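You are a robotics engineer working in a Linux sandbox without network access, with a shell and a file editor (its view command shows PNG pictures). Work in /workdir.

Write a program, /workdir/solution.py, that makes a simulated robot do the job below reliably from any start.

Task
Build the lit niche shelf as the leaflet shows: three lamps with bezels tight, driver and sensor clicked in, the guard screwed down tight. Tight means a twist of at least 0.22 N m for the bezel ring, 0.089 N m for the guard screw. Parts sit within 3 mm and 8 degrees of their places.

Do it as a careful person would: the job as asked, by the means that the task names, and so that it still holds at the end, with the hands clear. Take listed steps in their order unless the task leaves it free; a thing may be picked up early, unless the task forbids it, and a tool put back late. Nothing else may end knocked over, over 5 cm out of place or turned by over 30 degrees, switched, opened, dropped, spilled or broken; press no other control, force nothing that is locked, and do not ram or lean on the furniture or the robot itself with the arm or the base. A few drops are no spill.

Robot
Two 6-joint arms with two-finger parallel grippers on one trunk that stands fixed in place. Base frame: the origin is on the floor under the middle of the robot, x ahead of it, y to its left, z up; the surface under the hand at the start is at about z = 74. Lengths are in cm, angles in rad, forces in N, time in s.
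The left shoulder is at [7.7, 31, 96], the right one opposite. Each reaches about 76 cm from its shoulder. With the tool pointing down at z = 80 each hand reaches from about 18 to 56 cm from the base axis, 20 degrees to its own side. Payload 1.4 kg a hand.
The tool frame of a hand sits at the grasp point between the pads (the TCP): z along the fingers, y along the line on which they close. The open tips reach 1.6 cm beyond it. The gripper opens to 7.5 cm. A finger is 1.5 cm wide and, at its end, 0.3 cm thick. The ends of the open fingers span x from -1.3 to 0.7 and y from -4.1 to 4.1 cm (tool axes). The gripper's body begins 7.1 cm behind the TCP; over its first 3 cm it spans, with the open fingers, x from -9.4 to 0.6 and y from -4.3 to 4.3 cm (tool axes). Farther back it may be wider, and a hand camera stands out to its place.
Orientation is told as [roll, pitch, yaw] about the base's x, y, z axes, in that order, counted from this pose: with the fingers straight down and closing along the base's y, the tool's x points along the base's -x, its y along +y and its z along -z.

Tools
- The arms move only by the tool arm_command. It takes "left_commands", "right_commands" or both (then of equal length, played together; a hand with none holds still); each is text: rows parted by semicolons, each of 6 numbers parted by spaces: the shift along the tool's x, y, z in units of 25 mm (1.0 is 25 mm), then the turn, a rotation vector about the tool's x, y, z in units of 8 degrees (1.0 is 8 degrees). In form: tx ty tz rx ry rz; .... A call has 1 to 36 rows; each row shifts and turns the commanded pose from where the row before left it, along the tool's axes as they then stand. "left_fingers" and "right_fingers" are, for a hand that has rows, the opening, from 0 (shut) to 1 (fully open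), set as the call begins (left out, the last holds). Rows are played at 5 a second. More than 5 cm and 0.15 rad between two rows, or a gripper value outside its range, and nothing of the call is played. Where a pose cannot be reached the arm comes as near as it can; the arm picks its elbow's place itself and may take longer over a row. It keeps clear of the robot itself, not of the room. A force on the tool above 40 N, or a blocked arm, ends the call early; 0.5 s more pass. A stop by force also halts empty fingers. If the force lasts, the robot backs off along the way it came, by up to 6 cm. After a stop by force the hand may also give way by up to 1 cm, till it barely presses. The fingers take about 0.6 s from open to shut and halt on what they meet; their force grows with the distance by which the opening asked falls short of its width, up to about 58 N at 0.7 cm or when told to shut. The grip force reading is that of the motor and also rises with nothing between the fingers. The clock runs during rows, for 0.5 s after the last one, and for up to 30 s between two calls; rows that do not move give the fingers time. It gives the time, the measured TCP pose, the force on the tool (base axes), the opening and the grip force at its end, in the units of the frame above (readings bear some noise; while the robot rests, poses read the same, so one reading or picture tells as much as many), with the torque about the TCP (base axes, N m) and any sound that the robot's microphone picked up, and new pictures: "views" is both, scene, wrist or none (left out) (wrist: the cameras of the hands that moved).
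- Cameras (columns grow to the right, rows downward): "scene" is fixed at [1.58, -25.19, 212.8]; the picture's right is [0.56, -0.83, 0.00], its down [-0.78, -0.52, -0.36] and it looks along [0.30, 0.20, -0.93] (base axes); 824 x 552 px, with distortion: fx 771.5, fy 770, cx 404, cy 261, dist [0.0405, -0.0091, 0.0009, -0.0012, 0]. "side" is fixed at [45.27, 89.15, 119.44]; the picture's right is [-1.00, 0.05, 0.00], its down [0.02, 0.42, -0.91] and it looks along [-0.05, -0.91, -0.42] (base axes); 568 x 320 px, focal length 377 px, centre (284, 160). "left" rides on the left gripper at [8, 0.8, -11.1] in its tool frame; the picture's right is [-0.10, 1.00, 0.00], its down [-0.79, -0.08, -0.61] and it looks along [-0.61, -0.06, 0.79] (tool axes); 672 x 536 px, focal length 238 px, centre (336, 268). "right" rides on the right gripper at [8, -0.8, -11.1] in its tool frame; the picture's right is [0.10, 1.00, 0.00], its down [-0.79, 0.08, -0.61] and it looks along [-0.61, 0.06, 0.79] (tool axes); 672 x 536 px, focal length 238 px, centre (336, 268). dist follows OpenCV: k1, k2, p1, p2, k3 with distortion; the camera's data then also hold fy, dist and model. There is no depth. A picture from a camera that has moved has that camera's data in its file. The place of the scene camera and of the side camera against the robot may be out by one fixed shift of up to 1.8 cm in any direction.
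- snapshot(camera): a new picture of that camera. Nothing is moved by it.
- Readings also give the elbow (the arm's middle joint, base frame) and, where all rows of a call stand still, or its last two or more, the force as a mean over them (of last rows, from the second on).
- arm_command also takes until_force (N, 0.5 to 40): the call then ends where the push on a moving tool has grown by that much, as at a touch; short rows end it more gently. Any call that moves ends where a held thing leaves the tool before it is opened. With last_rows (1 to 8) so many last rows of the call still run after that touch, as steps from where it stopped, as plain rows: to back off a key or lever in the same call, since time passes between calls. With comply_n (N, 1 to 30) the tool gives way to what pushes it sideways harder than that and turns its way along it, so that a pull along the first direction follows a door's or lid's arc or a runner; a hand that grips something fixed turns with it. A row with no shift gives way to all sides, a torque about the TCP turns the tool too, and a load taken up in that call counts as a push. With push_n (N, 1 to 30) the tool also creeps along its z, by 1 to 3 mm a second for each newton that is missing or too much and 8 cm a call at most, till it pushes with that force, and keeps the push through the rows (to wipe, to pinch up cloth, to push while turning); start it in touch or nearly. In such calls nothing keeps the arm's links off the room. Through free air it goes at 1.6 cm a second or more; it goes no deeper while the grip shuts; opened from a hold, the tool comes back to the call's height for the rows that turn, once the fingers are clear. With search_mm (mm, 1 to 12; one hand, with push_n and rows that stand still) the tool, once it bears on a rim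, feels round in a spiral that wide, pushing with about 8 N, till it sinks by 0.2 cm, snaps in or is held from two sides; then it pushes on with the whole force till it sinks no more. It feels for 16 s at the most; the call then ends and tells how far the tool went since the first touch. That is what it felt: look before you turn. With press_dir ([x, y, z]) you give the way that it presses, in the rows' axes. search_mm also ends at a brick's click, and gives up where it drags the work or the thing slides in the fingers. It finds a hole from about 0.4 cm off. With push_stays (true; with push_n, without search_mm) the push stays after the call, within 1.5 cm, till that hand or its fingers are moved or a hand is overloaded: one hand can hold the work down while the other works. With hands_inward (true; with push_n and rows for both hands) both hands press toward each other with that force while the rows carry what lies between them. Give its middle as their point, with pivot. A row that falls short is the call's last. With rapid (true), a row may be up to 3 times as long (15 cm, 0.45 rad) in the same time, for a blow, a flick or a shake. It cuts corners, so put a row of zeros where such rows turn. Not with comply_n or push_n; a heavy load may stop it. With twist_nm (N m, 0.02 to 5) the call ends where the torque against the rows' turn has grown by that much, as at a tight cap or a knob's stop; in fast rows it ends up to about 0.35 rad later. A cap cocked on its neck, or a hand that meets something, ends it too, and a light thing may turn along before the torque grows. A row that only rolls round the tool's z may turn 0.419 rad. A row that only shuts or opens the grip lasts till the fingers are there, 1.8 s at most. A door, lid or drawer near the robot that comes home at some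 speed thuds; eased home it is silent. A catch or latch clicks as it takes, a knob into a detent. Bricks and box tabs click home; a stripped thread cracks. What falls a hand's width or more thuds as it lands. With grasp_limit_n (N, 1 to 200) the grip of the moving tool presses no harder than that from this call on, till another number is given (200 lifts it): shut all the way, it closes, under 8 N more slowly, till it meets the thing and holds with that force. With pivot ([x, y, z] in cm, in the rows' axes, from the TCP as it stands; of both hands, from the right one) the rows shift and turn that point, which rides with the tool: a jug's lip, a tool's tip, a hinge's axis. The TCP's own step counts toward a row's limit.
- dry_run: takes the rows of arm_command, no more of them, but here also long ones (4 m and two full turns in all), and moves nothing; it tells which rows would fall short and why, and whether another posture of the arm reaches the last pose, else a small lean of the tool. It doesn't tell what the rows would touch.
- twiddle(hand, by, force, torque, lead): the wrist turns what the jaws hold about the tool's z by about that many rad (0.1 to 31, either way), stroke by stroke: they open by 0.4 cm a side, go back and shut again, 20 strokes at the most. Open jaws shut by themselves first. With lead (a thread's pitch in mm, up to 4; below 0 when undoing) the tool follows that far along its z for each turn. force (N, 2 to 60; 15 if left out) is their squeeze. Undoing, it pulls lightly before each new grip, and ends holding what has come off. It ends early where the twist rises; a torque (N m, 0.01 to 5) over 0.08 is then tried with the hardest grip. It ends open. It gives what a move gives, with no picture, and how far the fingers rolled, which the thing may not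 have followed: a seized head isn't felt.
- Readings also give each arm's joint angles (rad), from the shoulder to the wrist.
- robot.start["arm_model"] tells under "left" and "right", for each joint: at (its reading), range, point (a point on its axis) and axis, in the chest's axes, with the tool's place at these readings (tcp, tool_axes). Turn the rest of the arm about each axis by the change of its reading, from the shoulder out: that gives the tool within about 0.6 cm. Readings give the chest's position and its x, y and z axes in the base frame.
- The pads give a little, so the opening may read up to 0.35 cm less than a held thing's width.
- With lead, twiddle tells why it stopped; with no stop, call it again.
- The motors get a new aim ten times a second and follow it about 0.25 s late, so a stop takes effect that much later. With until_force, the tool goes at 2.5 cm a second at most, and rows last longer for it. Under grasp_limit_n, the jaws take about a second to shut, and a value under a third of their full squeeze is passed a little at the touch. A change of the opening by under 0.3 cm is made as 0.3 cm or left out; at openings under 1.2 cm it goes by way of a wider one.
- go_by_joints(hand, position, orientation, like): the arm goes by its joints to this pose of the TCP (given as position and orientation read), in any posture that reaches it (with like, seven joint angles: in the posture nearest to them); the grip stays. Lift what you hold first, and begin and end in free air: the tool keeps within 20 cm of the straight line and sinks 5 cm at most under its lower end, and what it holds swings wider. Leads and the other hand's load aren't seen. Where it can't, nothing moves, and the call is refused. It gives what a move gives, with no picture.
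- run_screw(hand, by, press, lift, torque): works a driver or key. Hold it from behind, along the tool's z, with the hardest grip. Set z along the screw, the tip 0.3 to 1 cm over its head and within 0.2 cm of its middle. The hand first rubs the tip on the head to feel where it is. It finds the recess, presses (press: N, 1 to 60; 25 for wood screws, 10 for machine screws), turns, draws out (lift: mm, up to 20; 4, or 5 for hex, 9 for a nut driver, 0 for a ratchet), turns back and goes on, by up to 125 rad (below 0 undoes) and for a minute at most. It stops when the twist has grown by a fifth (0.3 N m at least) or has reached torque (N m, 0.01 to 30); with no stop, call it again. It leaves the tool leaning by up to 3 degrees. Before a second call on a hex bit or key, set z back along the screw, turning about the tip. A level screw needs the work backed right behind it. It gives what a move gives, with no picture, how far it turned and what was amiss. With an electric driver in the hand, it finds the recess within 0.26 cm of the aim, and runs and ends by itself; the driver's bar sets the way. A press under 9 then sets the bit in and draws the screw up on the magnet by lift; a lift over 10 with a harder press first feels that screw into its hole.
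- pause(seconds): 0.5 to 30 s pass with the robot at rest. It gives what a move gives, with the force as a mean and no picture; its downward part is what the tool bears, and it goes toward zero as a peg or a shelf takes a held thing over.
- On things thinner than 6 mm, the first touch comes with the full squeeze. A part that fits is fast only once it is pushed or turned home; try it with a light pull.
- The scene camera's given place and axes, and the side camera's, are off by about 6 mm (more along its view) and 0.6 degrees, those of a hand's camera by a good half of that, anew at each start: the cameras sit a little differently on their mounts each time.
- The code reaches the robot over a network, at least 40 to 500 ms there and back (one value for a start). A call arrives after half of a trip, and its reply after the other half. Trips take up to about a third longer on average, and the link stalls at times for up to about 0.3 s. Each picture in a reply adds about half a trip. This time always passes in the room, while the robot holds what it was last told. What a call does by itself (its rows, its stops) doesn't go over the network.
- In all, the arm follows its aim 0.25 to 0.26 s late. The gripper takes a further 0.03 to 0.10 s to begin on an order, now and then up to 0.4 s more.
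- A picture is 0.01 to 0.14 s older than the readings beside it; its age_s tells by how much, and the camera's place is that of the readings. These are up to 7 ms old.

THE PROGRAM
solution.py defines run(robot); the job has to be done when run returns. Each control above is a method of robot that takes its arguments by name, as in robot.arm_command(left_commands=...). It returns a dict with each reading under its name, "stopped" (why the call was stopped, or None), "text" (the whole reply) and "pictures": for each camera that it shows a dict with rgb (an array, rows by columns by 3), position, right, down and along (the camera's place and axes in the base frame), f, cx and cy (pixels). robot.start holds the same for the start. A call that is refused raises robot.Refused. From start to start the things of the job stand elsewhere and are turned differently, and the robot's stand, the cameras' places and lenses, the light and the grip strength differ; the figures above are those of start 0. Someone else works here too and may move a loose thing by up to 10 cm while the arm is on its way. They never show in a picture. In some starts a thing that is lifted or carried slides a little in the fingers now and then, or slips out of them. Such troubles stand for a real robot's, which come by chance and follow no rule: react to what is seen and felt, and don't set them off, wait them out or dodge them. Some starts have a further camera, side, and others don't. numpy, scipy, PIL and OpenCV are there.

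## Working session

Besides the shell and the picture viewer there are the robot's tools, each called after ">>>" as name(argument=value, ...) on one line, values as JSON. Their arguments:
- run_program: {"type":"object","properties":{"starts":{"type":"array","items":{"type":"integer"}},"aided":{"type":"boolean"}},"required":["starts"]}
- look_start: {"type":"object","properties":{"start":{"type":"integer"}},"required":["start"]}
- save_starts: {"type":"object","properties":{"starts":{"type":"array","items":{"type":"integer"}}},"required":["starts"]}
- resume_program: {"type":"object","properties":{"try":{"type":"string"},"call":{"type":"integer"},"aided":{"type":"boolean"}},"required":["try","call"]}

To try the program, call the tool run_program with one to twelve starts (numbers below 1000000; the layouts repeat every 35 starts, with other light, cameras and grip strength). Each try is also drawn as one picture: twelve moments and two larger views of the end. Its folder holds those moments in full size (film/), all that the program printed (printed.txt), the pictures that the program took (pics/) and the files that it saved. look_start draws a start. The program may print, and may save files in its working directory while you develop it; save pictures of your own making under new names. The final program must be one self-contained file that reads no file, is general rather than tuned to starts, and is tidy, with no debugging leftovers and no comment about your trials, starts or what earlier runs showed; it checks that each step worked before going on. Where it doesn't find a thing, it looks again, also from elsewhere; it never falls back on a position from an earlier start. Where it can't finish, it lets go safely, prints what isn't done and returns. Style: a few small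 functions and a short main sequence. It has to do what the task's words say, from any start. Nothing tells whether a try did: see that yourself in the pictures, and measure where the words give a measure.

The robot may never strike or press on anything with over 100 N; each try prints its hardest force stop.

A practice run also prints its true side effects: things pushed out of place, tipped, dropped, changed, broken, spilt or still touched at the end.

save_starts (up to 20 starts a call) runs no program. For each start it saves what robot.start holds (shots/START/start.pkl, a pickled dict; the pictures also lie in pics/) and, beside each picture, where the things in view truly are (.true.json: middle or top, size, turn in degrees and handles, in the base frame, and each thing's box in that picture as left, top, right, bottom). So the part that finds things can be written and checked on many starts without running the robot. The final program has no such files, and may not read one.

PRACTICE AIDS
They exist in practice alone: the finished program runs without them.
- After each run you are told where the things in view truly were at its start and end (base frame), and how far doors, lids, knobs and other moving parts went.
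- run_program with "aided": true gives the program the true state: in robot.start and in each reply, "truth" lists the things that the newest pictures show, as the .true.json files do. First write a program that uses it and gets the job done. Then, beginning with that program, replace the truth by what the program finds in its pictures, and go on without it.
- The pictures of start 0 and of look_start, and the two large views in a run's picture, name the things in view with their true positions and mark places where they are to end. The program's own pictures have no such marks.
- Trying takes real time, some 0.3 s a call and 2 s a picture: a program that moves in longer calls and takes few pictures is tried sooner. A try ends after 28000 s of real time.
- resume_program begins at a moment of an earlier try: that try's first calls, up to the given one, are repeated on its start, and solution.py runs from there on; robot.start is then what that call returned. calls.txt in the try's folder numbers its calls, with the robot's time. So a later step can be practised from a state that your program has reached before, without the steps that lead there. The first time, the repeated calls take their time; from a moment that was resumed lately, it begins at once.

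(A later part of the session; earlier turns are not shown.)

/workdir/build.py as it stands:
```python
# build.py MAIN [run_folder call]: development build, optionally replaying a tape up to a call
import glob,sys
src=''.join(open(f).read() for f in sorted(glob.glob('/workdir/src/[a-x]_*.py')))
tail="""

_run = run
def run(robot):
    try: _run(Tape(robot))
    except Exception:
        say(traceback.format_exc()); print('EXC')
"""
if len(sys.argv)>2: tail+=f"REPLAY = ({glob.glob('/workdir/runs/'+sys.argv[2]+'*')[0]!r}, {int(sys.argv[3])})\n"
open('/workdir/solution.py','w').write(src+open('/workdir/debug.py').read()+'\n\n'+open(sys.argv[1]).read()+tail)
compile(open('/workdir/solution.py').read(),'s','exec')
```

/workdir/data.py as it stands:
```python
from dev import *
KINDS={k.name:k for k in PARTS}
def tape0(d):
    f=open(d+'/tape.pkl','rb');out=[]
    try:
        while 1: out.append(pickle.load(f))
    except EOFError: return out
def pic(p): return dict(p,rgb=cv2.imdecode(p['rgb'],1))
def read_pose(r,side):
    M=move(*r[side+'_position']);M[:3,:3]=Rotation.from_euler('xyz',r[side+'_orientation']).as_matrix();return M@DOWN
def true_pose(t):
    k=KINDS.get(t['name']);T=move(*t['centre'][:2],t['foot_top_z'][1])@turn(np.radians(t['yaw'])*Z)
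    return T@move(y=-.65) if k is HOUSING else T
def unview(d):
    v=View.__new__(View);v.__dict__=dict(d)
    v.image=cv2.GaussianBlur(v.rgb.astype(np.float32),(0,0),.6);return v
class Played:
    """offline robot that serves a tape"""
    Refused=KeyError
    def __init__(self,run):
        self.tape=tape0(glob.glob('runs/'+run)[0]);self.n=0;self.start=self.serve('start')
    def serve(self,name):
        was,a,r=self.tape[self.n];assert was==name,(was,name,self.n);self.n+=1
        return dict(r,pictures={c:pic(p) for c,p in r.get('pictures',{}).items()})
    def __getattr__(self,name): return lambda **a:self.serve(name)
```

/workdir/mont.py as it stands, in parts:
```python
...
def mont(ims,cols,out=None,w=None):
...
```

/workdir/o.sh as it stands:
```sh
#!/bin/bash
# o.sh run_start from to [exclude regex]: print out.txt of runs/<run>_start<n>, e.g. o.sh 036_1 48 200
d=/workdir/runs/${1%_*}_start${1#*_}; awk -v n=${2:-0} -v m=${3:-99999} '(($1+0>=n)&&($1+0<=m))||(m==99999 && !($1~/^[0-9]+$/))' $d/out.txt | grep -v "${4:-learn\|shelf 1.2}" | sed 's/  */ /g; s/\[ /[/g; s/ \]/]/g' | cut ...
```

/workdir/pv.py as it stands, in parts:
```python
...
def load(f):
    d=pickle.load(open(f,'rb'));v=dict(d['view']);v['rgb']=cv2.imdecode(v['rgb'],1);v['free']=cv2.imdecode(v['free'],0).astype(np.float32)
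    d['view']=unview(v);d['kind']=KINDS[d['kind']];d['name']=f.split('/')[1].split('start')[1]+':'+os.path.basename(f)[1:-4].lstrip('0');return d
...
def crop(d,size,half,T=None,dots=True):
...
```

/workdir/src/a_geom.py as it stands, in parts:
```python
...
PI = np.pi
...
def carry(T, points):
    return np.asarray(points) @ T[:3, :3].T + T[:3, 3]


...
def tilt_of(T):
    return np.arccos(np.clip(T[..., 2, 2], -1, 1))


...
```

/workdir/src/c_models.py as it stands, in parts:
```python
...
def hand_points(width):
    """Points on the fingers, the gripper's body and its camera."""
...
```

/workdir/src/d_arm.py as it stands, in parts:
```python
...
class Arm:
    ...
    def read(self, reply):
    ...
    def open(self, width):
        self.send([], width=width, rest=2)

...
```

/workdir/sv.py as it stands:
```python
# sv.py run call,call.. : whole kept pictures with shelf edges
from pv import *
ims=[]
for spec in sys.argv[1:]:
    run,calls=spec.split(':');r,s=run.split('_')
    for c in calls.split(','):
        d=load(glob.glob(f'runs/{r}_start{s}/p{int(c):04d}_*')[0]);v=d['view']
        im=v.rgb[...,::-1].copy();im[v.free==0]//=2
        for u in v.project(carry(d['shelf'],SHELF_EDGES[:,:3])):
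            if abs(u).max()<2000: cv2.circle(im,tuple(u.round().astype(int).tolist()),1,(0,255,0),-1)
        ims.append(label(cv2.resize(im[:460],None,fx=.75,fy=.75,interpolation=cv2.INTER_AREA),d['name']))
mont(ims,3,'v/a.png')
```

View /workdir/v/a.png

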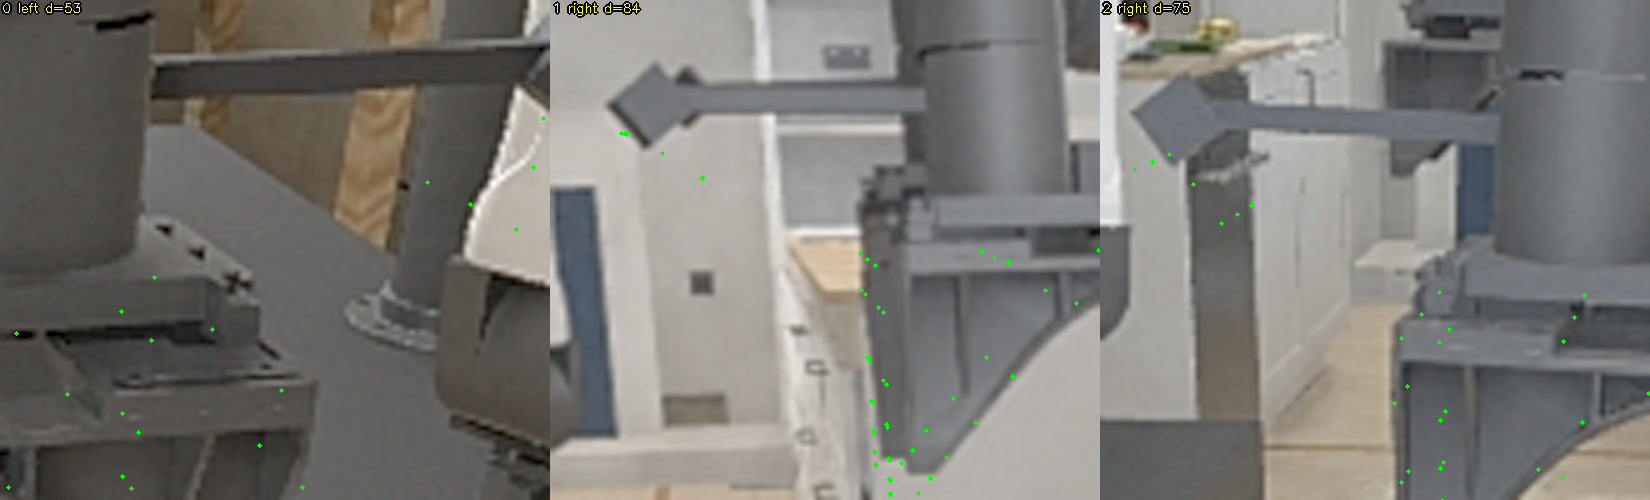

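```bash
cd /workdir && F='learn\|shelf 1.2\|rehearse'; ./o.sh 036_4 528 563 "$F";  ./o.sh 036_8 438 469 "$F"; ./o.sh 036_1 451 499 "$F"; rm -f v/a.png; cat > t44.py <<'E'
from pv import *
fs=[f for s,a in ((4,528),(8,438),(1,451)) for f in sorted(glob.glob(f'runs/036_start{s}/p0*screw*')) if 'examine' not in f]
print(len(fs));mont([crop(load(f),220,36,dots=True) for f in fs[:21]],7,'v/a.png')
E
python3 t44.py
```

```text
 532 examine guard screw left [76.88 33.63 73.84] 0.35 [-0.04 -0.4 0.48] tilt 79.0
 534 examine guard screw left [41.96 34.84 74.75] 0.4 [-0.72 -0.76 0.48] tilt 79.0
 538 examine guard screw right [61.37 -33.74 74.75] 0.19 [-2.56 -0.72 0.48] tilt 79.0
 540 examine guard screw right [65.46 -18.63 73.84] 0.59 [1.78 -0.04 0.48] tilt 79.0
 540 plan guard screw [67.56 -19.23 74.45] tilt 79.0 right direct inf best 33.5 take 12.0 hand tilt 30.0 [30.5 -11. 74.45]
 542 track guard screw 0.03 [-0.38 0.28 0.] tilt 79.0
 542 TROUBLE the guard screw is not where it was
 550 examine guard screw left [76.88 33.63 73.84] 0.34 [-1.08 -2.96 0.48] tilt 79.0
 552 examine guard screw left [41.96 34.84 74.75] 0.35 [-0.82 -0.76 0.48] tilt 79.0
 556 examine guard screw right [61.37 -33.74 74.75] 0.08 [-1.13 -1.78 0.48] tilt 79.0
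 558 examine guard screw right [65.46 -18.63 73.84] 0.55 [1.68 -0.14 0.48] tilt 79.0
 558 plan guard screw [67.46 -19.33 74.45] tilt 79.0 right direct inf best 33.5 take 12.0 hand tilt 30.0 [30.5 -11. 74.45]
 560 track guard screw 0.02 [-0.22 0.42 0.] tilt 79.0
 560 TROUBLE the guard screw is not where it was
 563 ## guard screw 0 FAILED the guard screw is not where it was
 442 examine guard screw left [34.96 44.06 74.75] 0.35 [-0.77 -2.92 -0.42] tilt 79.0
 446 examine guard screw right [83.07 -23.02 73.84] 0.16 [3.04 -1.6 0.48] tilt 79.0
 448 examine guard screw right [41.02 -38.57 74.75] 0.57 [0.22 0.07 0.48] tilt 79.0
 448 plan guard screw [40.62 -38.67 75.35] tilt 79.0 right direct 8.7 best 8.7 take 3.1 hand tilt 49.0 None
 450 track guard screw 0.29 [0.28 0.1 0.] tilt 79.0
 450 TROUBLE the guard screw is not where it was
 458 examine guard screw right [83.07 -23.02 73.84] 0.18 [2.4 -1.9 0.81] tilt 0.0
 460 examine guard screw right [32.43 -34.53 74.75] 0.19 [-0.08 -0.24 0.48] tilt 79.0
 462 examine guard screw right [32.43 -26.95 74.75] 0.17 [-1.2 2.74 0.48] tilt 79.0
 464 examine guard screw right [41.02 -38.57 74.75] 0.67 [0.22 0.07 0.48] tilt 79.0
 464 plan guard screw [40.62 -38.67 75.35] tilt 79.0 right direct 8.7 best 8.7 take 3.1 hand tilt 49.0 None
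 466 track guard screw 0.29 [0.34 0.1 0.] tilt 79.0
 466 TROUBLE the guard screw is not where it was
 469 ## guard screw 0 FAILED the guard screw is not where it was
 456 examine guard screw left [85.19 0.39 73.84] 0.23 [-1.25 2.35 0.48] tilt 79.0
 458 examine guard screw left [38.88 26.65 74.75] 0.31 [1.46 -0.08 0.48] tilt 79.0
 462 examine guard screw right [25.52 -28.3 74.75] 0.44 [-0.23 0.38 0.48] tilt 79.0
 462 plan guard screw [25.12 -27.3 75.35] tilt 79.0 left direct 7.3 best 7.3 take 2.9 hand tilt 49.0 None
 467 track guard screw 0.52 [-0.54 0.18 0.] tilt 79.0
 470 track guard screw 0.49 [-0.1 0.46 0.21] tilt 79.0
 471 lowered [1.05 -0.48 1.62 -0.31 -0.03 0.]
 472 shut 0.76 36.2
 480 ! 1390.0 left ['stopped in row 13 (left hand): the held thing left the tool; the commanded pose is now the measured one']
 480 TROUBLE the left arm was stopped: stopped in row 13 (left hand): the held thing left the tool; the commanded pose is now the measured one
 487 examine guard screw left [38.88 26.65 74.75] 0.31 [2.06 0.02 0.48] tilt 79.0
 489 examine guard screw left [85.19 0.39 73.84] 0.24 [1.84 0.72 0.48] tilt 79.0
 491 examine guard screw left [77.83 0.39 73.84] 0.21 [2.45 2.85 0.48] tilt 79.0
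 493 examine guard screw left [78.09 2.67 73.84] 0.19 [2.4 0.86 0.48] tilt 79.0
 496 ! 1428.9 right ["right hand out of reach, approached as far as the arm can: row 9 (row 9: the arm would meet the robot's body; short by 1.7 cm and 0.07 rad)"]
 496 TROUBLE the right arm was stopped: None
 499 ## guard screw 0 FAILED the right arm was stopped: None
8
```

View /workdir/v/a.png

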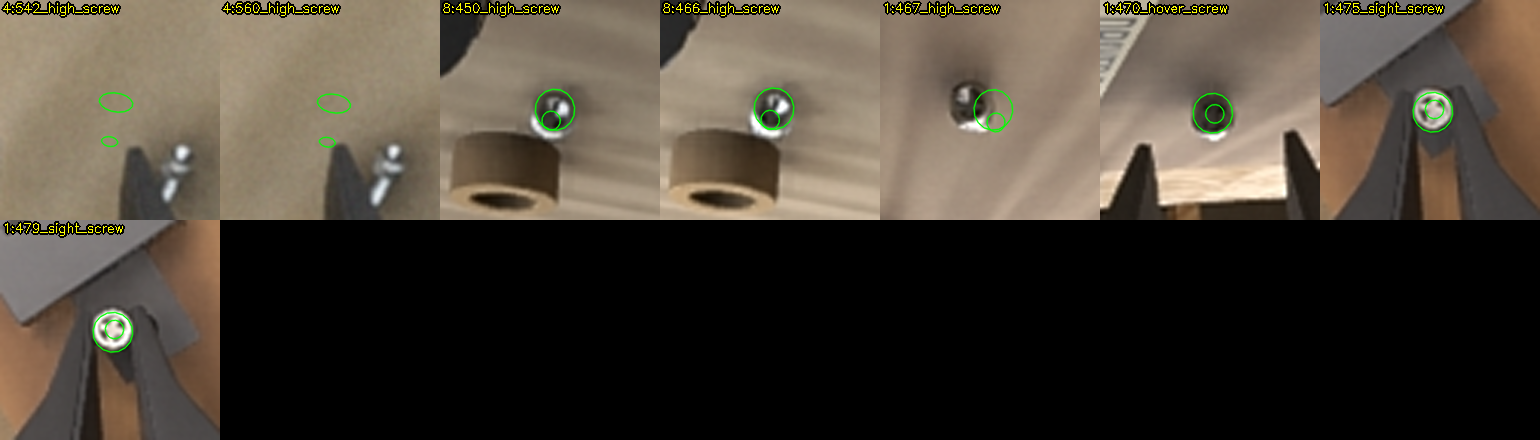

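```bash
cd /workdir && ./o.sh 036_1 472 481 zzz; ./o.sh 036_4 470 527 'rehearse\|track\|load\|off seat' | head -40
```

```text
 472 shut 0.76 36.2
 475 shelf 1.2 355 0.79
 475 learn left [-0.9 1.69 2.97 -0.36 1.04 -0.83] [-0.31 -0.01 0.41 -0.06 0.47 -0.05]
 476 rehearse [4.5 -0.26 6.57 -0.65 -0.74 0.25]
 477 rehearse [4.86 -0.94 5.97 -1.53 -1.05 0.48]
 478 rehearse [4.34 -1.43 5.89 -1.64 -0.87 0.87]
 479 shelf 1.2 328 0.73
 479 learn left [-0.41 0.45 1.46 -0.39 0.33 -0.05] [-0.25 0.08 0.54 -0.17 0.2 -0.02]
 480 ! 1390.0 left ['stopped in row 13 (left hand): the held thing left the tool; the commanded pose is now the measured one']
 480 TROUBLE the left arm was stopped: stopped in row 13 (left hand): the held thing left the tool; the commanded pose is now the measured one
 475 lowered [0.27 -0.61 0.59 0.26 -0.04 0.02]
 477 shut 4.26 31.3
 480 shelf 1.2 177 0.63
 480 learn right [0.8 -0.27 1.11 -0.1 -0.08 -0.08] [0.15 -0.05 0.4 -0.04 -0.08 -0.]
 483 shelf 1.2 139 0.57
 483 learn right [-1.53 1.98 1.4 0.24 -0.07 -0.23] [-0.36 0.52 0.66 0.2 -0.05 -0.04]
 486 shelf 1.2 136 0.56
 486 learn right [0.85 -0.71 0.36 -0.1 0.08 0.14] [0.21 -0.21 0.15 -0.07 0.04 0.02]
 488 shelf 1.2 132 0.54
 488 shelf 3 131 0.54
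 488 TROUBLE the shelf is not where it was
 502 examine driver guard right [37.8 -46.17 74.41] 0.87 [-0.28 -0.13 0.14] tilt 0.0
 502 plan driver guard [37.52 -46.3 75.2] tilt 0.0 right direct 0.2 best 0.2 take 0.0 hand tilt 0.0 None
 508 lowered [-0.37 -0. 0.21 0.21 -0.09 -0.11]
 510 shut 4.26 31.5
 513 shelf 1.2 145 0.59
 513 learn right [0.96 -1.06 0.74 0.35 -0.15 -0.05] [0.25 -0.23 0.44 0.25 -0.11 -0.]
 517 shelf 1.2 140 0.62
 517 learn right [-1.49 1.66 -0.02 -0.02 0.09 -0.24] [-0.41 0.44 -0.03 -0. 0.07 -0.04]
 520 shelf 1.2 129 0.61
 520 learn right [0.37 -0.63 -0.68 -0.34 -0.15 -0.1] [0.09 -0.15 -0.35 -0.27 -0.11 -0.01]
 524 shelf 1.2 199 0.48
 524 shelf 3 195 0.47
 524 TROUBLE the shelf is not where it was
 527 ## driver guard 0 FAILED the shelf is not where it was
 527 ===== guard screw 0 at 1548
```

```bash
cd /workdir && cat lag.py | head -20; python3 lag.py 036_start1 474 479; rm -f v/a.png; python3 sv.py 036_1:475,479
```

```text
# lag.py run from to : commanded joints against the readings, call by call
from data import *
def cmds(run):
    tp=tape0(glob.glob('runs/'+run)[0]);C={s:read_pose(tp[0][2],s) for s in SIDES};out=[]
    for i,(name,a,r) in enumerate(tp):
        for s in SIDES:
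            path=[C[s]]
            if name=='go_by_joints' and a['hand']==s:
                C[s]=read_pose({s+'_position':a['position'],s+'_orientation':a['orientation']},s);path.append(C[s])
            elif s+'_commands' in a:
                for row in a[s+'_commands'].split(';'):
                    C[s]=C[s]@pose_of(np.array(row.split(),float)*np.repeat([2.5,np.radians(8)],3));path.append(C[s])
            else: continue
            out.append((i,s,np.array([inverse(T,SIDES[s]) for T in path]),inverse(read_pose(r,s),SIDES[s]),r,a))
            if r['stopped']: C[s]=read_pose(r,s)
    return out
if __name__=='__main__':
    np.set_printoptions(precision=2,suppress=True,linewidth=200,formatter={'float':lambda v:f'{v:5.0f}'})
    for i,s,P,q,r,a in cmds(sys.argv[1]):
        if int(sys.argv[2])<=i<=int(sys.argv[3]):
474 l 27 q [   14    71   179    87   110   114] lag [   -3     3     5    -6    -7     3] last move [ -102    72    70   -48   -54    98] mm [    0    -0     1] 1373.8
475 l 1 q [   14    71   179    87   110   114] lag [   -2     3     5    -5    -6     4] last move [    0     0     0     0     0     0] mm [    1     0     1] 1374.9
476 l 11 q [   13    74   179    85   107   114] lag [    7    14    16   -17    12     4] last move [    5     9    11    -9     7     5] mm [    6     0     8] 1378.5
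477 l 11 q [   12    74   179    84   105   114] lag [   14    22    19   -14    32    10] last move [    5     9    11    -9     7     5] mm [   10    -1    13] 1381.6
478 l 11 q [   13    74   180    83   105   115] lag [   14    28    18   -12    44     3] last move [    5     9    11    -9     7     5] mm [   12    -2    16] 1384.7
479 l 1 q [   13    74   180    83   105   115] lag [   14    28    17   -11    44     2] last move [    0     0     0     0     0     0] mm [   12    -3    16] 1385.7
```

View /workdir/v/a.png

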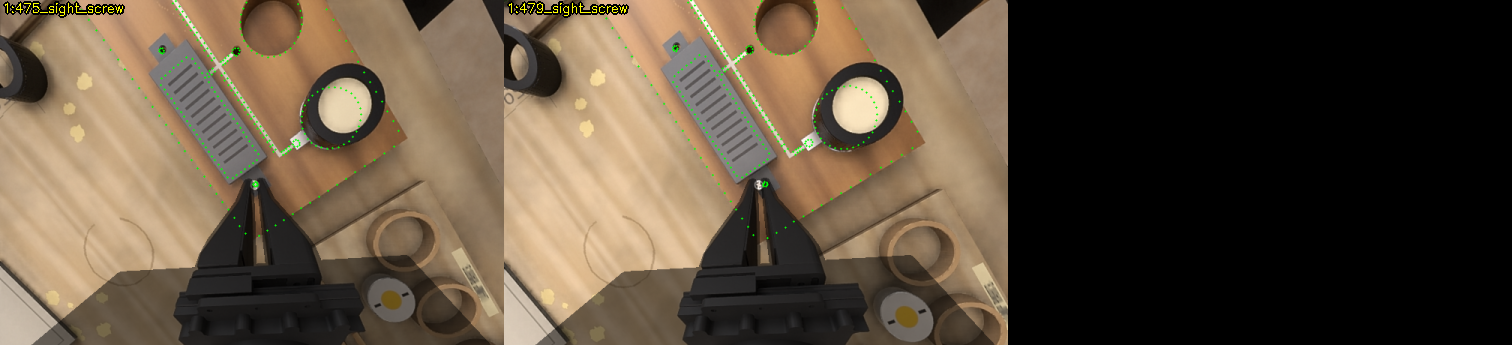

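```bash
cd /workdir && cat > t46.py <<'E'
from pv import *
d=load('runs/036_start1/p0479_sight_screw.pkl');H=d['hand'];print(H, np.degrees(PI-tilt_of(H)))
P=carry(H,hand_points(.8));print(P[36:45]);print(P[P[:,2].argsort()[:4]]);print(d['pose'][:3,3])
E
python3 t46.py; ls runs/036_start1/pics | tail -12; python3 - <<'E'
import glob
print(open('/workdir/runs/036_start1/calls.txt').read().split('\n')[478:481])
E
ls runs/036_start1/film
```

```text
[[-0.415 -0.881 -0.228 36.33 ]
 [-0.745  0.473 -0.471 14.444]
 [ 0.522 -0.026 -0.852 79.958]
 [ 0.     0.     0.     1.   ]] 31.521165830389013
[[45.636 22.756 81.212]
 [41.848 24.788 81.102]
 [38.061 26.821 80.991]
 [43.56  19.031 83.823]
 [39.773 21.064 83.713]
 [35.985 23.096 83.602]
 [41.485 15.306 86.434]
 [37.697 17.339 86.324]
 [33.91  19.371 86.213]]
[[35.633 14.432 78.333]
 [36.778 13.817 78.366]
 [35.966 15.063 78.54 ]
 [37.111 14.448 78.574]]
[35.992 13.77  79.159]
533_left.json
533_left.png
539_scene.json
539_scene.png
541_left.json
541_left.png
543_left.json
543_left.png
545_left.json
545_left.png
547_left.json
547_left.png
['479 1385.7 s arm_command', '480 1390.0 s arm_command', '481 1391.9 s arm_command']
00_0s.png
01_53s.png
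02_110s.png
03_171s.png
04_261s.png
05_394s.png
06_639s.png
07_795s.png
08_942s.png
09_1095s.png
10_1306s.png
11_1437s.png
```

```bash
cd /workdir && rm -f v/a.png; cat > t46.py <<'E'
from pv import *
T=tape0('runs/036_start1')
for i in range(474,482): r=T[i][2];print(i,r['left_contact_force'],r['left_ft_torque'],r['left_width'],r['left_grasp_force'])
mont([crop(load(glob.glob(f'runs/036_start{s}/p0{c}*')[0]),450,36,dots=False) for s,c in ((1,475),(1,479),(9,399))],3,'v/a.png')
E
python3 t46.py
```

```text
474 [-3.3, -0.1, 2.1] [0.07, 0.05, -0.03] 0.76 36.5
475 [-0.6, 0.4, 1.2] [0.05, 0.03, 0.0] 0.76 36.1
476 [0.5, 0.7, 2.8] [0.01, 0.0, -0.02] 0.76 36.6
477 [-0.3, 1.4, 7.0] [0.03, 0.0, 0.0] 0.76 36.6
478 [1.8, 2.1, 5.5] [-0.04, 0.01, -0.01] 0.76 36.5
479 [1.6, 1.0, 4.6] [-0.11, 0.0, 0.04] 0.76 36.8
480 [0.8, 0.8, 0.6] [-0.1, 0.05, 0.01] 0.06 0.1
481 [-1.4, -0.2, -2.0] [-0.06, -0.06, -0.01] 0.06 0.1
```

View /workdir/v/a.png

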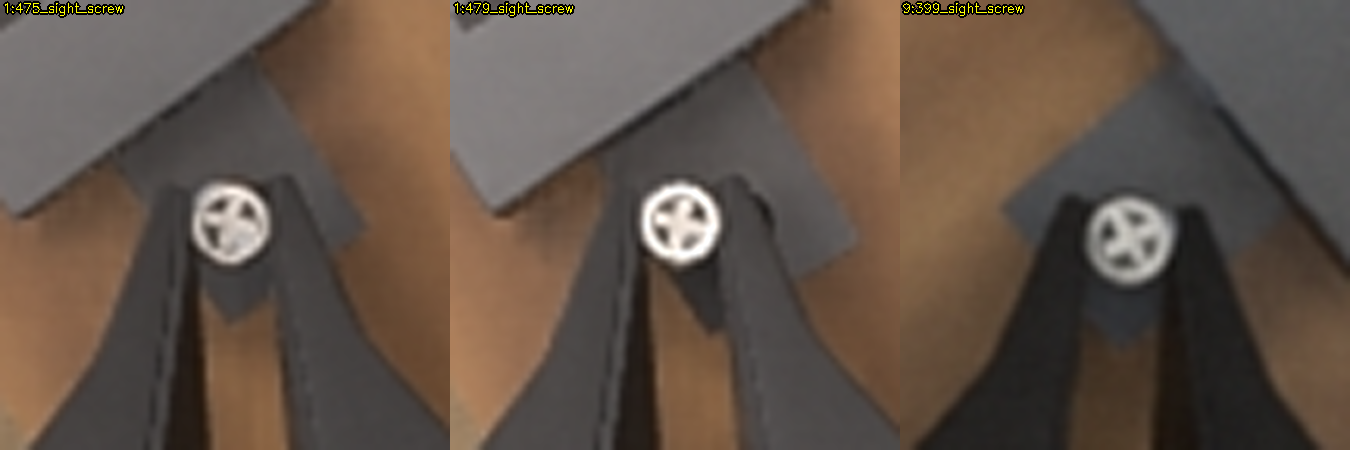

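```bash
cd /workdir && rm -f v/a.png; cat > t46.py <<'E'
from pv import *
mont([crop(load(glob.glob(f'runs/036_start{s}/p0{c}*')[0]),360,30,dots=True) for s,c in ((1,462),(8,448),(4,540),(9,386))],4,'v/a.png')
E
python3 t46.py
```

```text
(no output)
```

View /workdir/v/a.png

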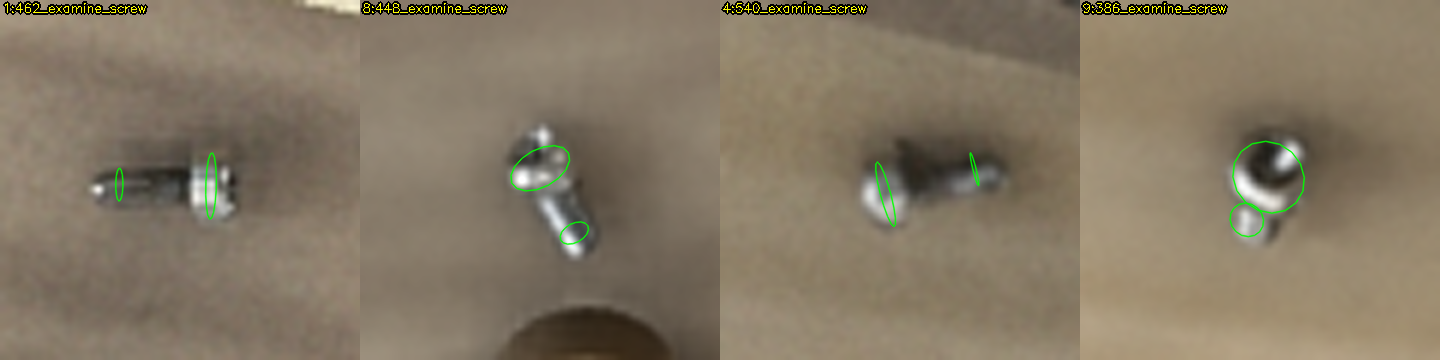

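```bash
cd /workdir; ls; wc -l src/*; cat b.sh; cat src/a_geom.py src/b_vision.py
```

```text
b.sh
base0.py
body.pkl
build.py
cal1.pkl
cal1.py
cal2.py
crop.py
data.py
debug.py
dev.py
edge0.py
fing.py
fing2.py
kin.pkl
kin0.py
kv.py
lag.py
layouts.pkl
mont.py
o.sh
pics
pv.py
runs
s.sh
shots
solution.py
src
src_old
start0
stiff.py
sv.py
t1.py
t10.py
t11.py
t12.py
t13.py
t14.py
t15.py
t16.py
t17.py
t18.py
t19.py
t2.py
t20.py
t21.py
t22.py
t23.py
t24.py
t25.py
t26.py
t27.py
t28.py
t29.py
t3.py
t30.py
t31.py
t32.py
t33.py
t34.py
t35.py
t36.py
t37.py
t38.py
t39.py
t4.py
t40.py
t41.py
t42.py
t43.py
t44.py
t45.py
t46.py
t5.py
t6.py
t7.py
t8.py
t9.py
truth.py
v
views.pkl
vis0.py
x1.py
x10.py
x11.py
x12.py
x13.py
x14.py
x2.py
x3.py
x4.py
x5.py
x6.py
x7.py
x8.py
x9.py
x9base.py
xcommon.py
y1.py
y2.py
y3.py
  157 src/a_geom.py
  184 src/b_vision.py
  185 src/c_models.py
  227 src/d_arm.py
  143 src/e_scene.py
  164 src/f_rig.py
  151 src/g_parts.py
  109 src/h_plan.py
  204 src/i_skills.py
  101 src/j_main.py
 1625 total
#!/bin/bash
cd /workdir && python3 build.py "$1" $2 $3
from dataclasses import dataclass

import cv2
import numpy as np
from scipy.linalg import block_diag
from scipy.spatial.transform import Rotation

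TABLE = 74.0
X, Y, Z = np.eye(3)
PI = np.pi


class Trouble(Exception):
    """A step did not work out."""


class Stopped(Trouble):
    """A move ended early."""


# ---------------------------------------------------------------- poses (4 x 4, cm and rad)

def move(x=0.0, y=0.0, z=0.0):
    T = np.eye(4)
    T[:3, 3] = x, y, z
    return T


def turn(vector):
    T = np.eye(4)
    T[:3, :3] = cv2.Rodrigues(np.array(vector, float))[0]
    return T


def inv(T):
    out = np.eye(4)
    out[:3, :3] = T[:3, :3].T
    out[:3, 3] = -T[:3, 3] @ T[:3, :3]
    return out


def step_of(T):
    """Shift and rotation vector of a pose."""
    return np.r_[T[:3, 3], Rotation.from_matrix(T[:3, :3]).as_rotvec()]


def pose_of(step):
    return move(*step[:3]) @ turn(step[3:])


def carry(T, points):
    return np.asarray(points) @ T[:3, :3].T + T[:3, 3]


def carry_all(poses, points):
    return points @ np.swapaxes(poses[..., :3, :3], -1, -2) + poses[..., None, :3, 3]


def between(A, B, t):
    return A @ pose_of(t * step_of(inv(A) @ B))


def raised(T, height):
    return move(z=height) @ T


def norm(v):
    return np.linalg.norm(v, axis=-1)


def yaw_of(T):
    return np.arctan2(T[1, 0], T[0, 0])


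def tilt_of(T):
    return np.arccos(np.clip(T[..., 2, 2], -1, 1))


def wrap(angle):
    return (angle + PI) % (2 * PI) - PI


def span(reach, step):
    n = round(reach / step)
    return np.arange(-n, n + 1) * step


def shifted(T, xs, ys, zs=(0.0,)):
    """The pose, shifted over a grid in the base's axes."""
    grid = np.stack(np.meshgrid(xs, ys, zs), -1).reshape(-1, 3)
    poses = np.tile(T, (len(grid), 1, 1))
    poses[:, :3, 3] += grid
    return poses


def gap(T, half, points):
    """How far these points lie, seen from above, outside a rectangle round the pose."""
    c, s = np.cos(yaw_of(T)), np.sin(yaw_of(T))
    return norm(np.maximum(abs((points[..., :2] - T[:2, 3]) @ [[c, -s], [s, c]]) - half, 0))


def hand_at(point, yaw, tilt=0.0):
    """The tool at this point, fingers down, turned by `yaw` and then tilted so that its camera sinks."""
    return move(*point) @ turn(yaw * Z) @ turn(-tilt * Y) @ DOWN


# ---------------------------------------------------------------- the arms' kinematics

DOWN = np.diag([-1.0, 1.0, -1.0, 1.0])
SIDES = {"left": 1, "right": -1}
LOW = np.array([-2.58, -1.536, 0.30, -1.536, 0.035, -2.059])
HIGH = np.array([2.58, 2.059, 3.054, 1.536, 3.107, 2.059])
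UPPER_ARM, FOREARM, WRIST, HAND = 26.4, np.array([24.5, 0, 6.0]), 7.4, np.array([4.4, 0, 16.63])


def links(q, sign):
    """The frames of the six joints, then that of the tool."""
    out = [move(6, 30 * sign, 96) @ turn(-sign * q[0] * Z)]
    out.append(out[-1] @ move(2) @ turn(q[1] * Y))
    out.append(out[-1] @ move(z=UPPER_ARM) @ turn((q[2] - PI / 2) * Y))
    out.append(out[-1] @ move(*FOREARM) @ turn((q[3] - PI / 2) * Y))
    out.append(out[-1] @ move(z=-WRIST) @ turn(sign * (q[4] - PI / 2) * X))
    out.append(out[-1] @ turn(sign * q[5] * Z))
    return out + [out[-1] @ DOWN @ move(*HAND)]


def forward(q, sign):
    return links(q, sign)[-1]


def inverse(T, sign):
    """Joint angles for a pose or a stack of poses; the elbow's angle is negative where it is too far."""
    wrist = T[..., :3, 3] - T[..., :3, :3] @ HAND - [6, 30 * sign, 96]
    swing = np.arctan2(wrist[..., 1], wrist[..., 0])
    R = T[..., :3, :3] * [-1, 1, -1]
    c, s = np.cos(swing)[..., None], np.sin(swing)[..., None]
    ahead, across = c * R[..., 0, :] + s * R[..., 1, :], c * R[..., 1, :] - s * R[..., 0, :]
    pitch = np.arctan2(ahead[..., 2], R[..., 2, 2])
    lean = -np.arcsin(np.clip(across[..., 2], -1, 1))
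    roll = np.arctan2(across[..., 0], across[..., 1])
    x = norm(wrist[..., :2]) - 2 + WRIST * np.sin(pitch)
    z = wrist[..., 2] + WRIST * np.cos(pitch)
    a, b = UPPER_ARM, norm(FOREARM)
    cosine = (x * x + z * z - a * a - b * b) / (2 * a * b)
    bend = np.arccos(np.clip(cosine, -1, 1))
    shoulder = np.arctan2(x, z) - np.arctan2(b * np.sin(bend), a + b * np.cos(bend))
    elbow = np.where(cosine > 1, -cosine, bend + np.arctan2(FOREARM[2], FOREARM[0]))
    return np.stack([-sign * swing, shoulder, elbow, pitch - shoulder - elbow + PI, PI / 2 + sign * lean,
                     sign * roll], -1)


def jacobian(q, sign):
    """How the tool shifts (m) and turns for each joint, in the base's axes."""
    *joints, tool = links(q, sign)
    axes = [-sign * Z, Y, Y, Y, sign * X, sign * Z]
    axes = np.array([F[:3, :3] @ a for F, a in zip(joints, axes)])
    return np.r_[np.cross(axes, [(tool - F)[:3, 3] / 100 for F in joints]).T, axes.T]


# ---------------------------------------------------------------- pictures and edge models

class View:
    """A picture with the pose of its camera and a mask of what the gripper leaves free."""

    def __init__(self, picture, pose=None):
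        self.rgb = picture["rgb"]
        self.image = cv2.GaussianBlur(self.rgb.astype(np.float32), (0, 0), 0.6)
        self.free = np.ones(self.rgb.shape[:2], np.float32)
        self.focal = np.array([picture["f"], picture.get("fy", picture["f"])])
        self.centre = np.array([picture["cx"], picture["cy"]]) - 0.5
        self.dist = picture.get("dist")
        if pose is None:
            pose = move(*picture["position"])
            axes = np.array([picture["right"], picture["down"], picture["along"]]).T
            pose[:3, :3] = Rotation.from_matrix(axes).as_matrix()
        self.pose = pose

    @property
    def eye(self):
        return self.pose[:3, 3]

    def project(self, points):
        local = (points - self.eye) @ self.pose[:3, :3]
        u = local[..., :2] / np.maximum(local[..., 2:], 0.01)
        if self.dist is not None:
            k1, k2, p1, p2, k3 = self.dist
            x, y = u[..., 0], u[..., 1]
            r = x * x + y * y
            g = 1 + r * (k1 + r * (k2 + r * k3))
            u = np.stack([x * g + 2 * p1 * x * y + p2 * (r + 2 * x * x),
                          y * g + p1 * (r + 2 * y * y) + 2 * p2 * x * y], -1)
        return u * self.focal + self.centre

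    def hide(self, points, margin=2):
        """Mask the outline of these points."""
        hull = cv2.convexHull(np.clip(self.project(points), -3000, 3000).round().astype(np.int32))
        cv2.fillConvexPoly(self.free, hull, 0)
        cv2.polylines(self.free, [hull], True, 0, 2 * margin + 1)


def sample(image, pixels):
    """The image at these places; zero outside it."""
    flat = np.asarray(pixels, np.float32).reshape(-1, 2)
    padded = np.r_[flat, np.zeros((-len(flat) % 512, 2), np.float32)].reshape(-1, 512, 2)
    out = cv2.remap(image, padded, None, cv2.INTER_LINEAR).reshape((-1,) + image.shape[2:])
    return out[:len(flat)].reshape(pixels.shape[:-1] + image.shape[2:])


# An edge model has a row for each point: place, direction along the edge, direction across it,
# and the mix of red, green and blue that rises in that direction.
LIGHTER = np.array([0.6, 0.4, 0.0])
BLUER = np.array([0.0, 0.0, 1.0])
PALER = np.array([-1.15, 0.75, 0.75])


def arc(centre, radius, rises, n=32, start=0.0, end=2 * PI):
    a = start + (np.arange(n) + 0.5) / n * (end - start)
    out = np.c_[np.cos(a), np.sin(a), 0 * a]
    return np.c_[centre + radius * out, np.cross(Z, out), out, np.tile(rises, (n, 1))]


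def line(a, b, across, rises, step=0.5):
    a, b = np.array(a, float), np.array(b, float)
    n = max(1, round(norm(b - a) / step))
    t = (np.arange(n)[:, None] + 0.5) / n
    return np.c_[a + t * (b - a), np.tile(np.r_[(b - a) / norm(b - a), across, rises], (n, 1))]


def rectangle(centre, x, y, rises, step=0.5, corner=0.15):
    c = np.array(centre, float)
    sides = [line(c + s * x * X - (y - corner) * Y, c + s * x * X + (y - corner) * Y, s * X, rises, step) for s in (-1, 1)]
    sides += [line(c + s * y * Y - (x - corner) * X, c + s * y * Y + (x - corner) * X, s * Y, rises, step) for s in (-1, 1)]
    return np.vstack(sides)


def drum(eye, radius, top, bottom, rises, n=36):
    """The outline of a cylinder about z, seen from `eye`."""
    facing = np.arctan2(eye[1], eye[0])
    half = np.arccos(min(1, radius / (norm(eye[:2]) + 1e-9)))
    rows = []
    for z, seen in ((top, eye[2] > top), (bottom, eye[2] < bottom)):
        a, b = (half, 2 * PI - half) if seen else (-half, half)
        rows.append(arc(z * Z, radius, rises, round(n * (b - a) / 2 / PI), facing + a, facing + b))
    if half > 0.5:
        for a in (facing - half, facing + half):
            out = np.array([np.cos(a), np.sin(a), 0])
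            rows.append(line(radius * out + top * Z, radius * out + bottom * Z, out, rises, 2 * PI * radius / n))
    return np.vstack(rows)


def placed(T, edges):
    return np.c_[carry(T, edges[:, :3]), edges[:, 3:6] @ T[:3, :3].T, edges[:, 6:9] @ T[:3, :3].T, edges[:, 9:]]


def unhidden(edges, eye, T, half, radius, height=3.0):
    """The edge points that a prism with its top at `T` leaves in sight."""
    points = carry(inv(T), edges[:, :3])
    ways = carry(inv(T), eye) - points
    rays = points + np.geomspace(0.1, 5, 20)[:, None, None] * ways / norm(ways)[:, None]
    return edges[~((gap(move(), half, rays) < radius) & (abs(rays[..., 2] + height / 2) < height / 2)).any(0)]


def draw_edges(view, edges, poses):
    """Pixel, direction along and direction across for each edge point, at one pose or a stack of poses."""
    R = np.swapaxes(poses[..., :3, :3], -1, -2)
    points = carry_all(poses, edges[:, :3])
    u = view.project(points)
    along = view.project(points + 0.01 * edges[:, 3:6] @ R) - u
    along /= norm(along)[..., None] + 1e-12
    across = along[..., ::-1] * [1, -1]
    outward = view.project(points + 0.01 * edges[:, 6:9] @ R) - u
    return u, along, across * np.sign((across * outward).sum(-1, keepdims=True))


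def find_edges(view, edges, T, reach):
    """For each edge point the best matching edge within reach: its pixel, its normal and a weight."""
    u, along, across = draw_edges(view, edges, T)
    s = np.arange(-reach - 1, reach + 1.01, 0.5)
    strip = u[:, None] + s[:, None] * across[:, None]
    colours = sum(sample(view.image, strip + k * along[:, None]) for k in (-1, 0, 1)) / 3
    level = (colours * edges[:, None, 9:]).sum(-1)
    rise = level[:, 2:] - level[:, :-2]
    before, at, after, s = rise[:, :-2], rise[:, 1:-1], rise[:, 2:], s[2:-2]
    peaks = at * (at >= before) * (at >= after) * (sample(view.free, strip[:, 2:-2]) > 0.9)
    best = np.arange(len(u)), np.argmax(peaks * np.exp(-0.5 * (s / reach) ** 2), 1)
    offset = s[best[1]] + 0.25 * (before - after)[best] / np.minimum((before - 2 * at + after)[best], -1e-6)
    seen = (sample(view.free, u) > 0.9) & (sample(view.free, u + 3 * across) + sample(view.free, u - 3 * across) > 0.9)
    weight = np.minimum(peaks[best] / 15, 1) * (peaks[best] > 2.5) * seen
    return u + np.where(weight > 0, offset, 0)[:, None] * across, across, weight, seen


class Fit:
    """The pose at which a model's edges follow those of the pictures, and how well they do.

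    `model` gives the edges for a place of the eye in its own frame. The pose is held to `guess` within
    `spread` (shifts and turns along `axes`, else along the guess's own axes).
    """

    def __init__(self, views, model, guess, spread, reaches=(5, 3, 2, 2), start=None, axes=None):
        T, swell = (guess if start is None else start), 0.0
        prior = np.diag(np.r_[1 / np.array(spread, float) ** 2, 1 / 0.15 ** 2])
        if axes is not None:
            turned = np.eye(7)
            turned[:6, :6] = np.kron(np.eye(2), axes[:3, :3].T @ guess[:3, :3])
            prior = turned.T @ prior @ turned
        for reach in reaches:
            self.edges = [model(carry(inv(T), view.eye)) for view in views]
            matches = [find_edges(view, edges, T, reach) for view, edges in zip(views, self.edges)]
            weight, seen = (np.concatenate([match[k] for match in matches]) for k in (2, 3))
            for k in range(3):
                rows = np.vstack([self.misses(*each, T) for each in zip(views, self.edges, matches)])
                J, miss = rows[:, :7], rows[:, 7] - swell * rows[:, 6]
                w = weight / (1 + (miss / max(0.45, reach / (1.5 + 1.5 * k))) ** 2) ** 2 / 0.5 ** 2
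                sure = J.T @ (J * w[:, None])
                back = np.r_[step_of(inv(T) @ guess), -swell]
                change = np.linalg.solve(sure + prior, J.T @ (w * miss) + prior @ back)
                T, swell = T @ pose_of(change[:6]), swell + change[6]
        self.pose, self.sure = T, sure[:6, :6]
        self.agrees = (weight > 0) & (abs(miss) < 0.8)
        self.count = int(self.agrees.sum())
        self.share = self.count / max(seen.sum(), 1)
        self.score = (weight * np.exp(-(miss / 0.8) ** 2)).sum()

    @staticmethod
    def misses(view, edges, match, T):
        """For each edge point: how its miss depends on the pose and on the glare of light areas, then the miss."""
        found, across = match[:2]
        points = carry(T, edges[:, :3])
        u = view.project(points)
        slope = np.stack([((view.project(points + 1e-3 * a) - u) * across).sum(1) * 1e3 for a in T[:3, :3].T], 1)
        return np.c_[slope, np.cross(edges[:, :3], slope), np.sign(edges[:, 9:].sum(1)), ((found - u) * across).sum(1)]


def edge_scores(view, edges, poses, blur=1.5):
    """How well the picture's edges follow the model at each of these poses."""
    u, _, across = draw_edges(view, edges, poses)
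    image = cv2.GaussianBlur(view.image, (0, 0), blur)
    ahead, behind = u + blur * across, u - blur * across
    rise = ((sample(image, ahead) - sample(image, behind)) * edges[:, 9:]).sum(-1)
    free = np.minimum(sample(view.free, ahead), sample(view.free, behind)) > 0.9
    return (np.tanh(rise / 20) * free).sum(-1)
```

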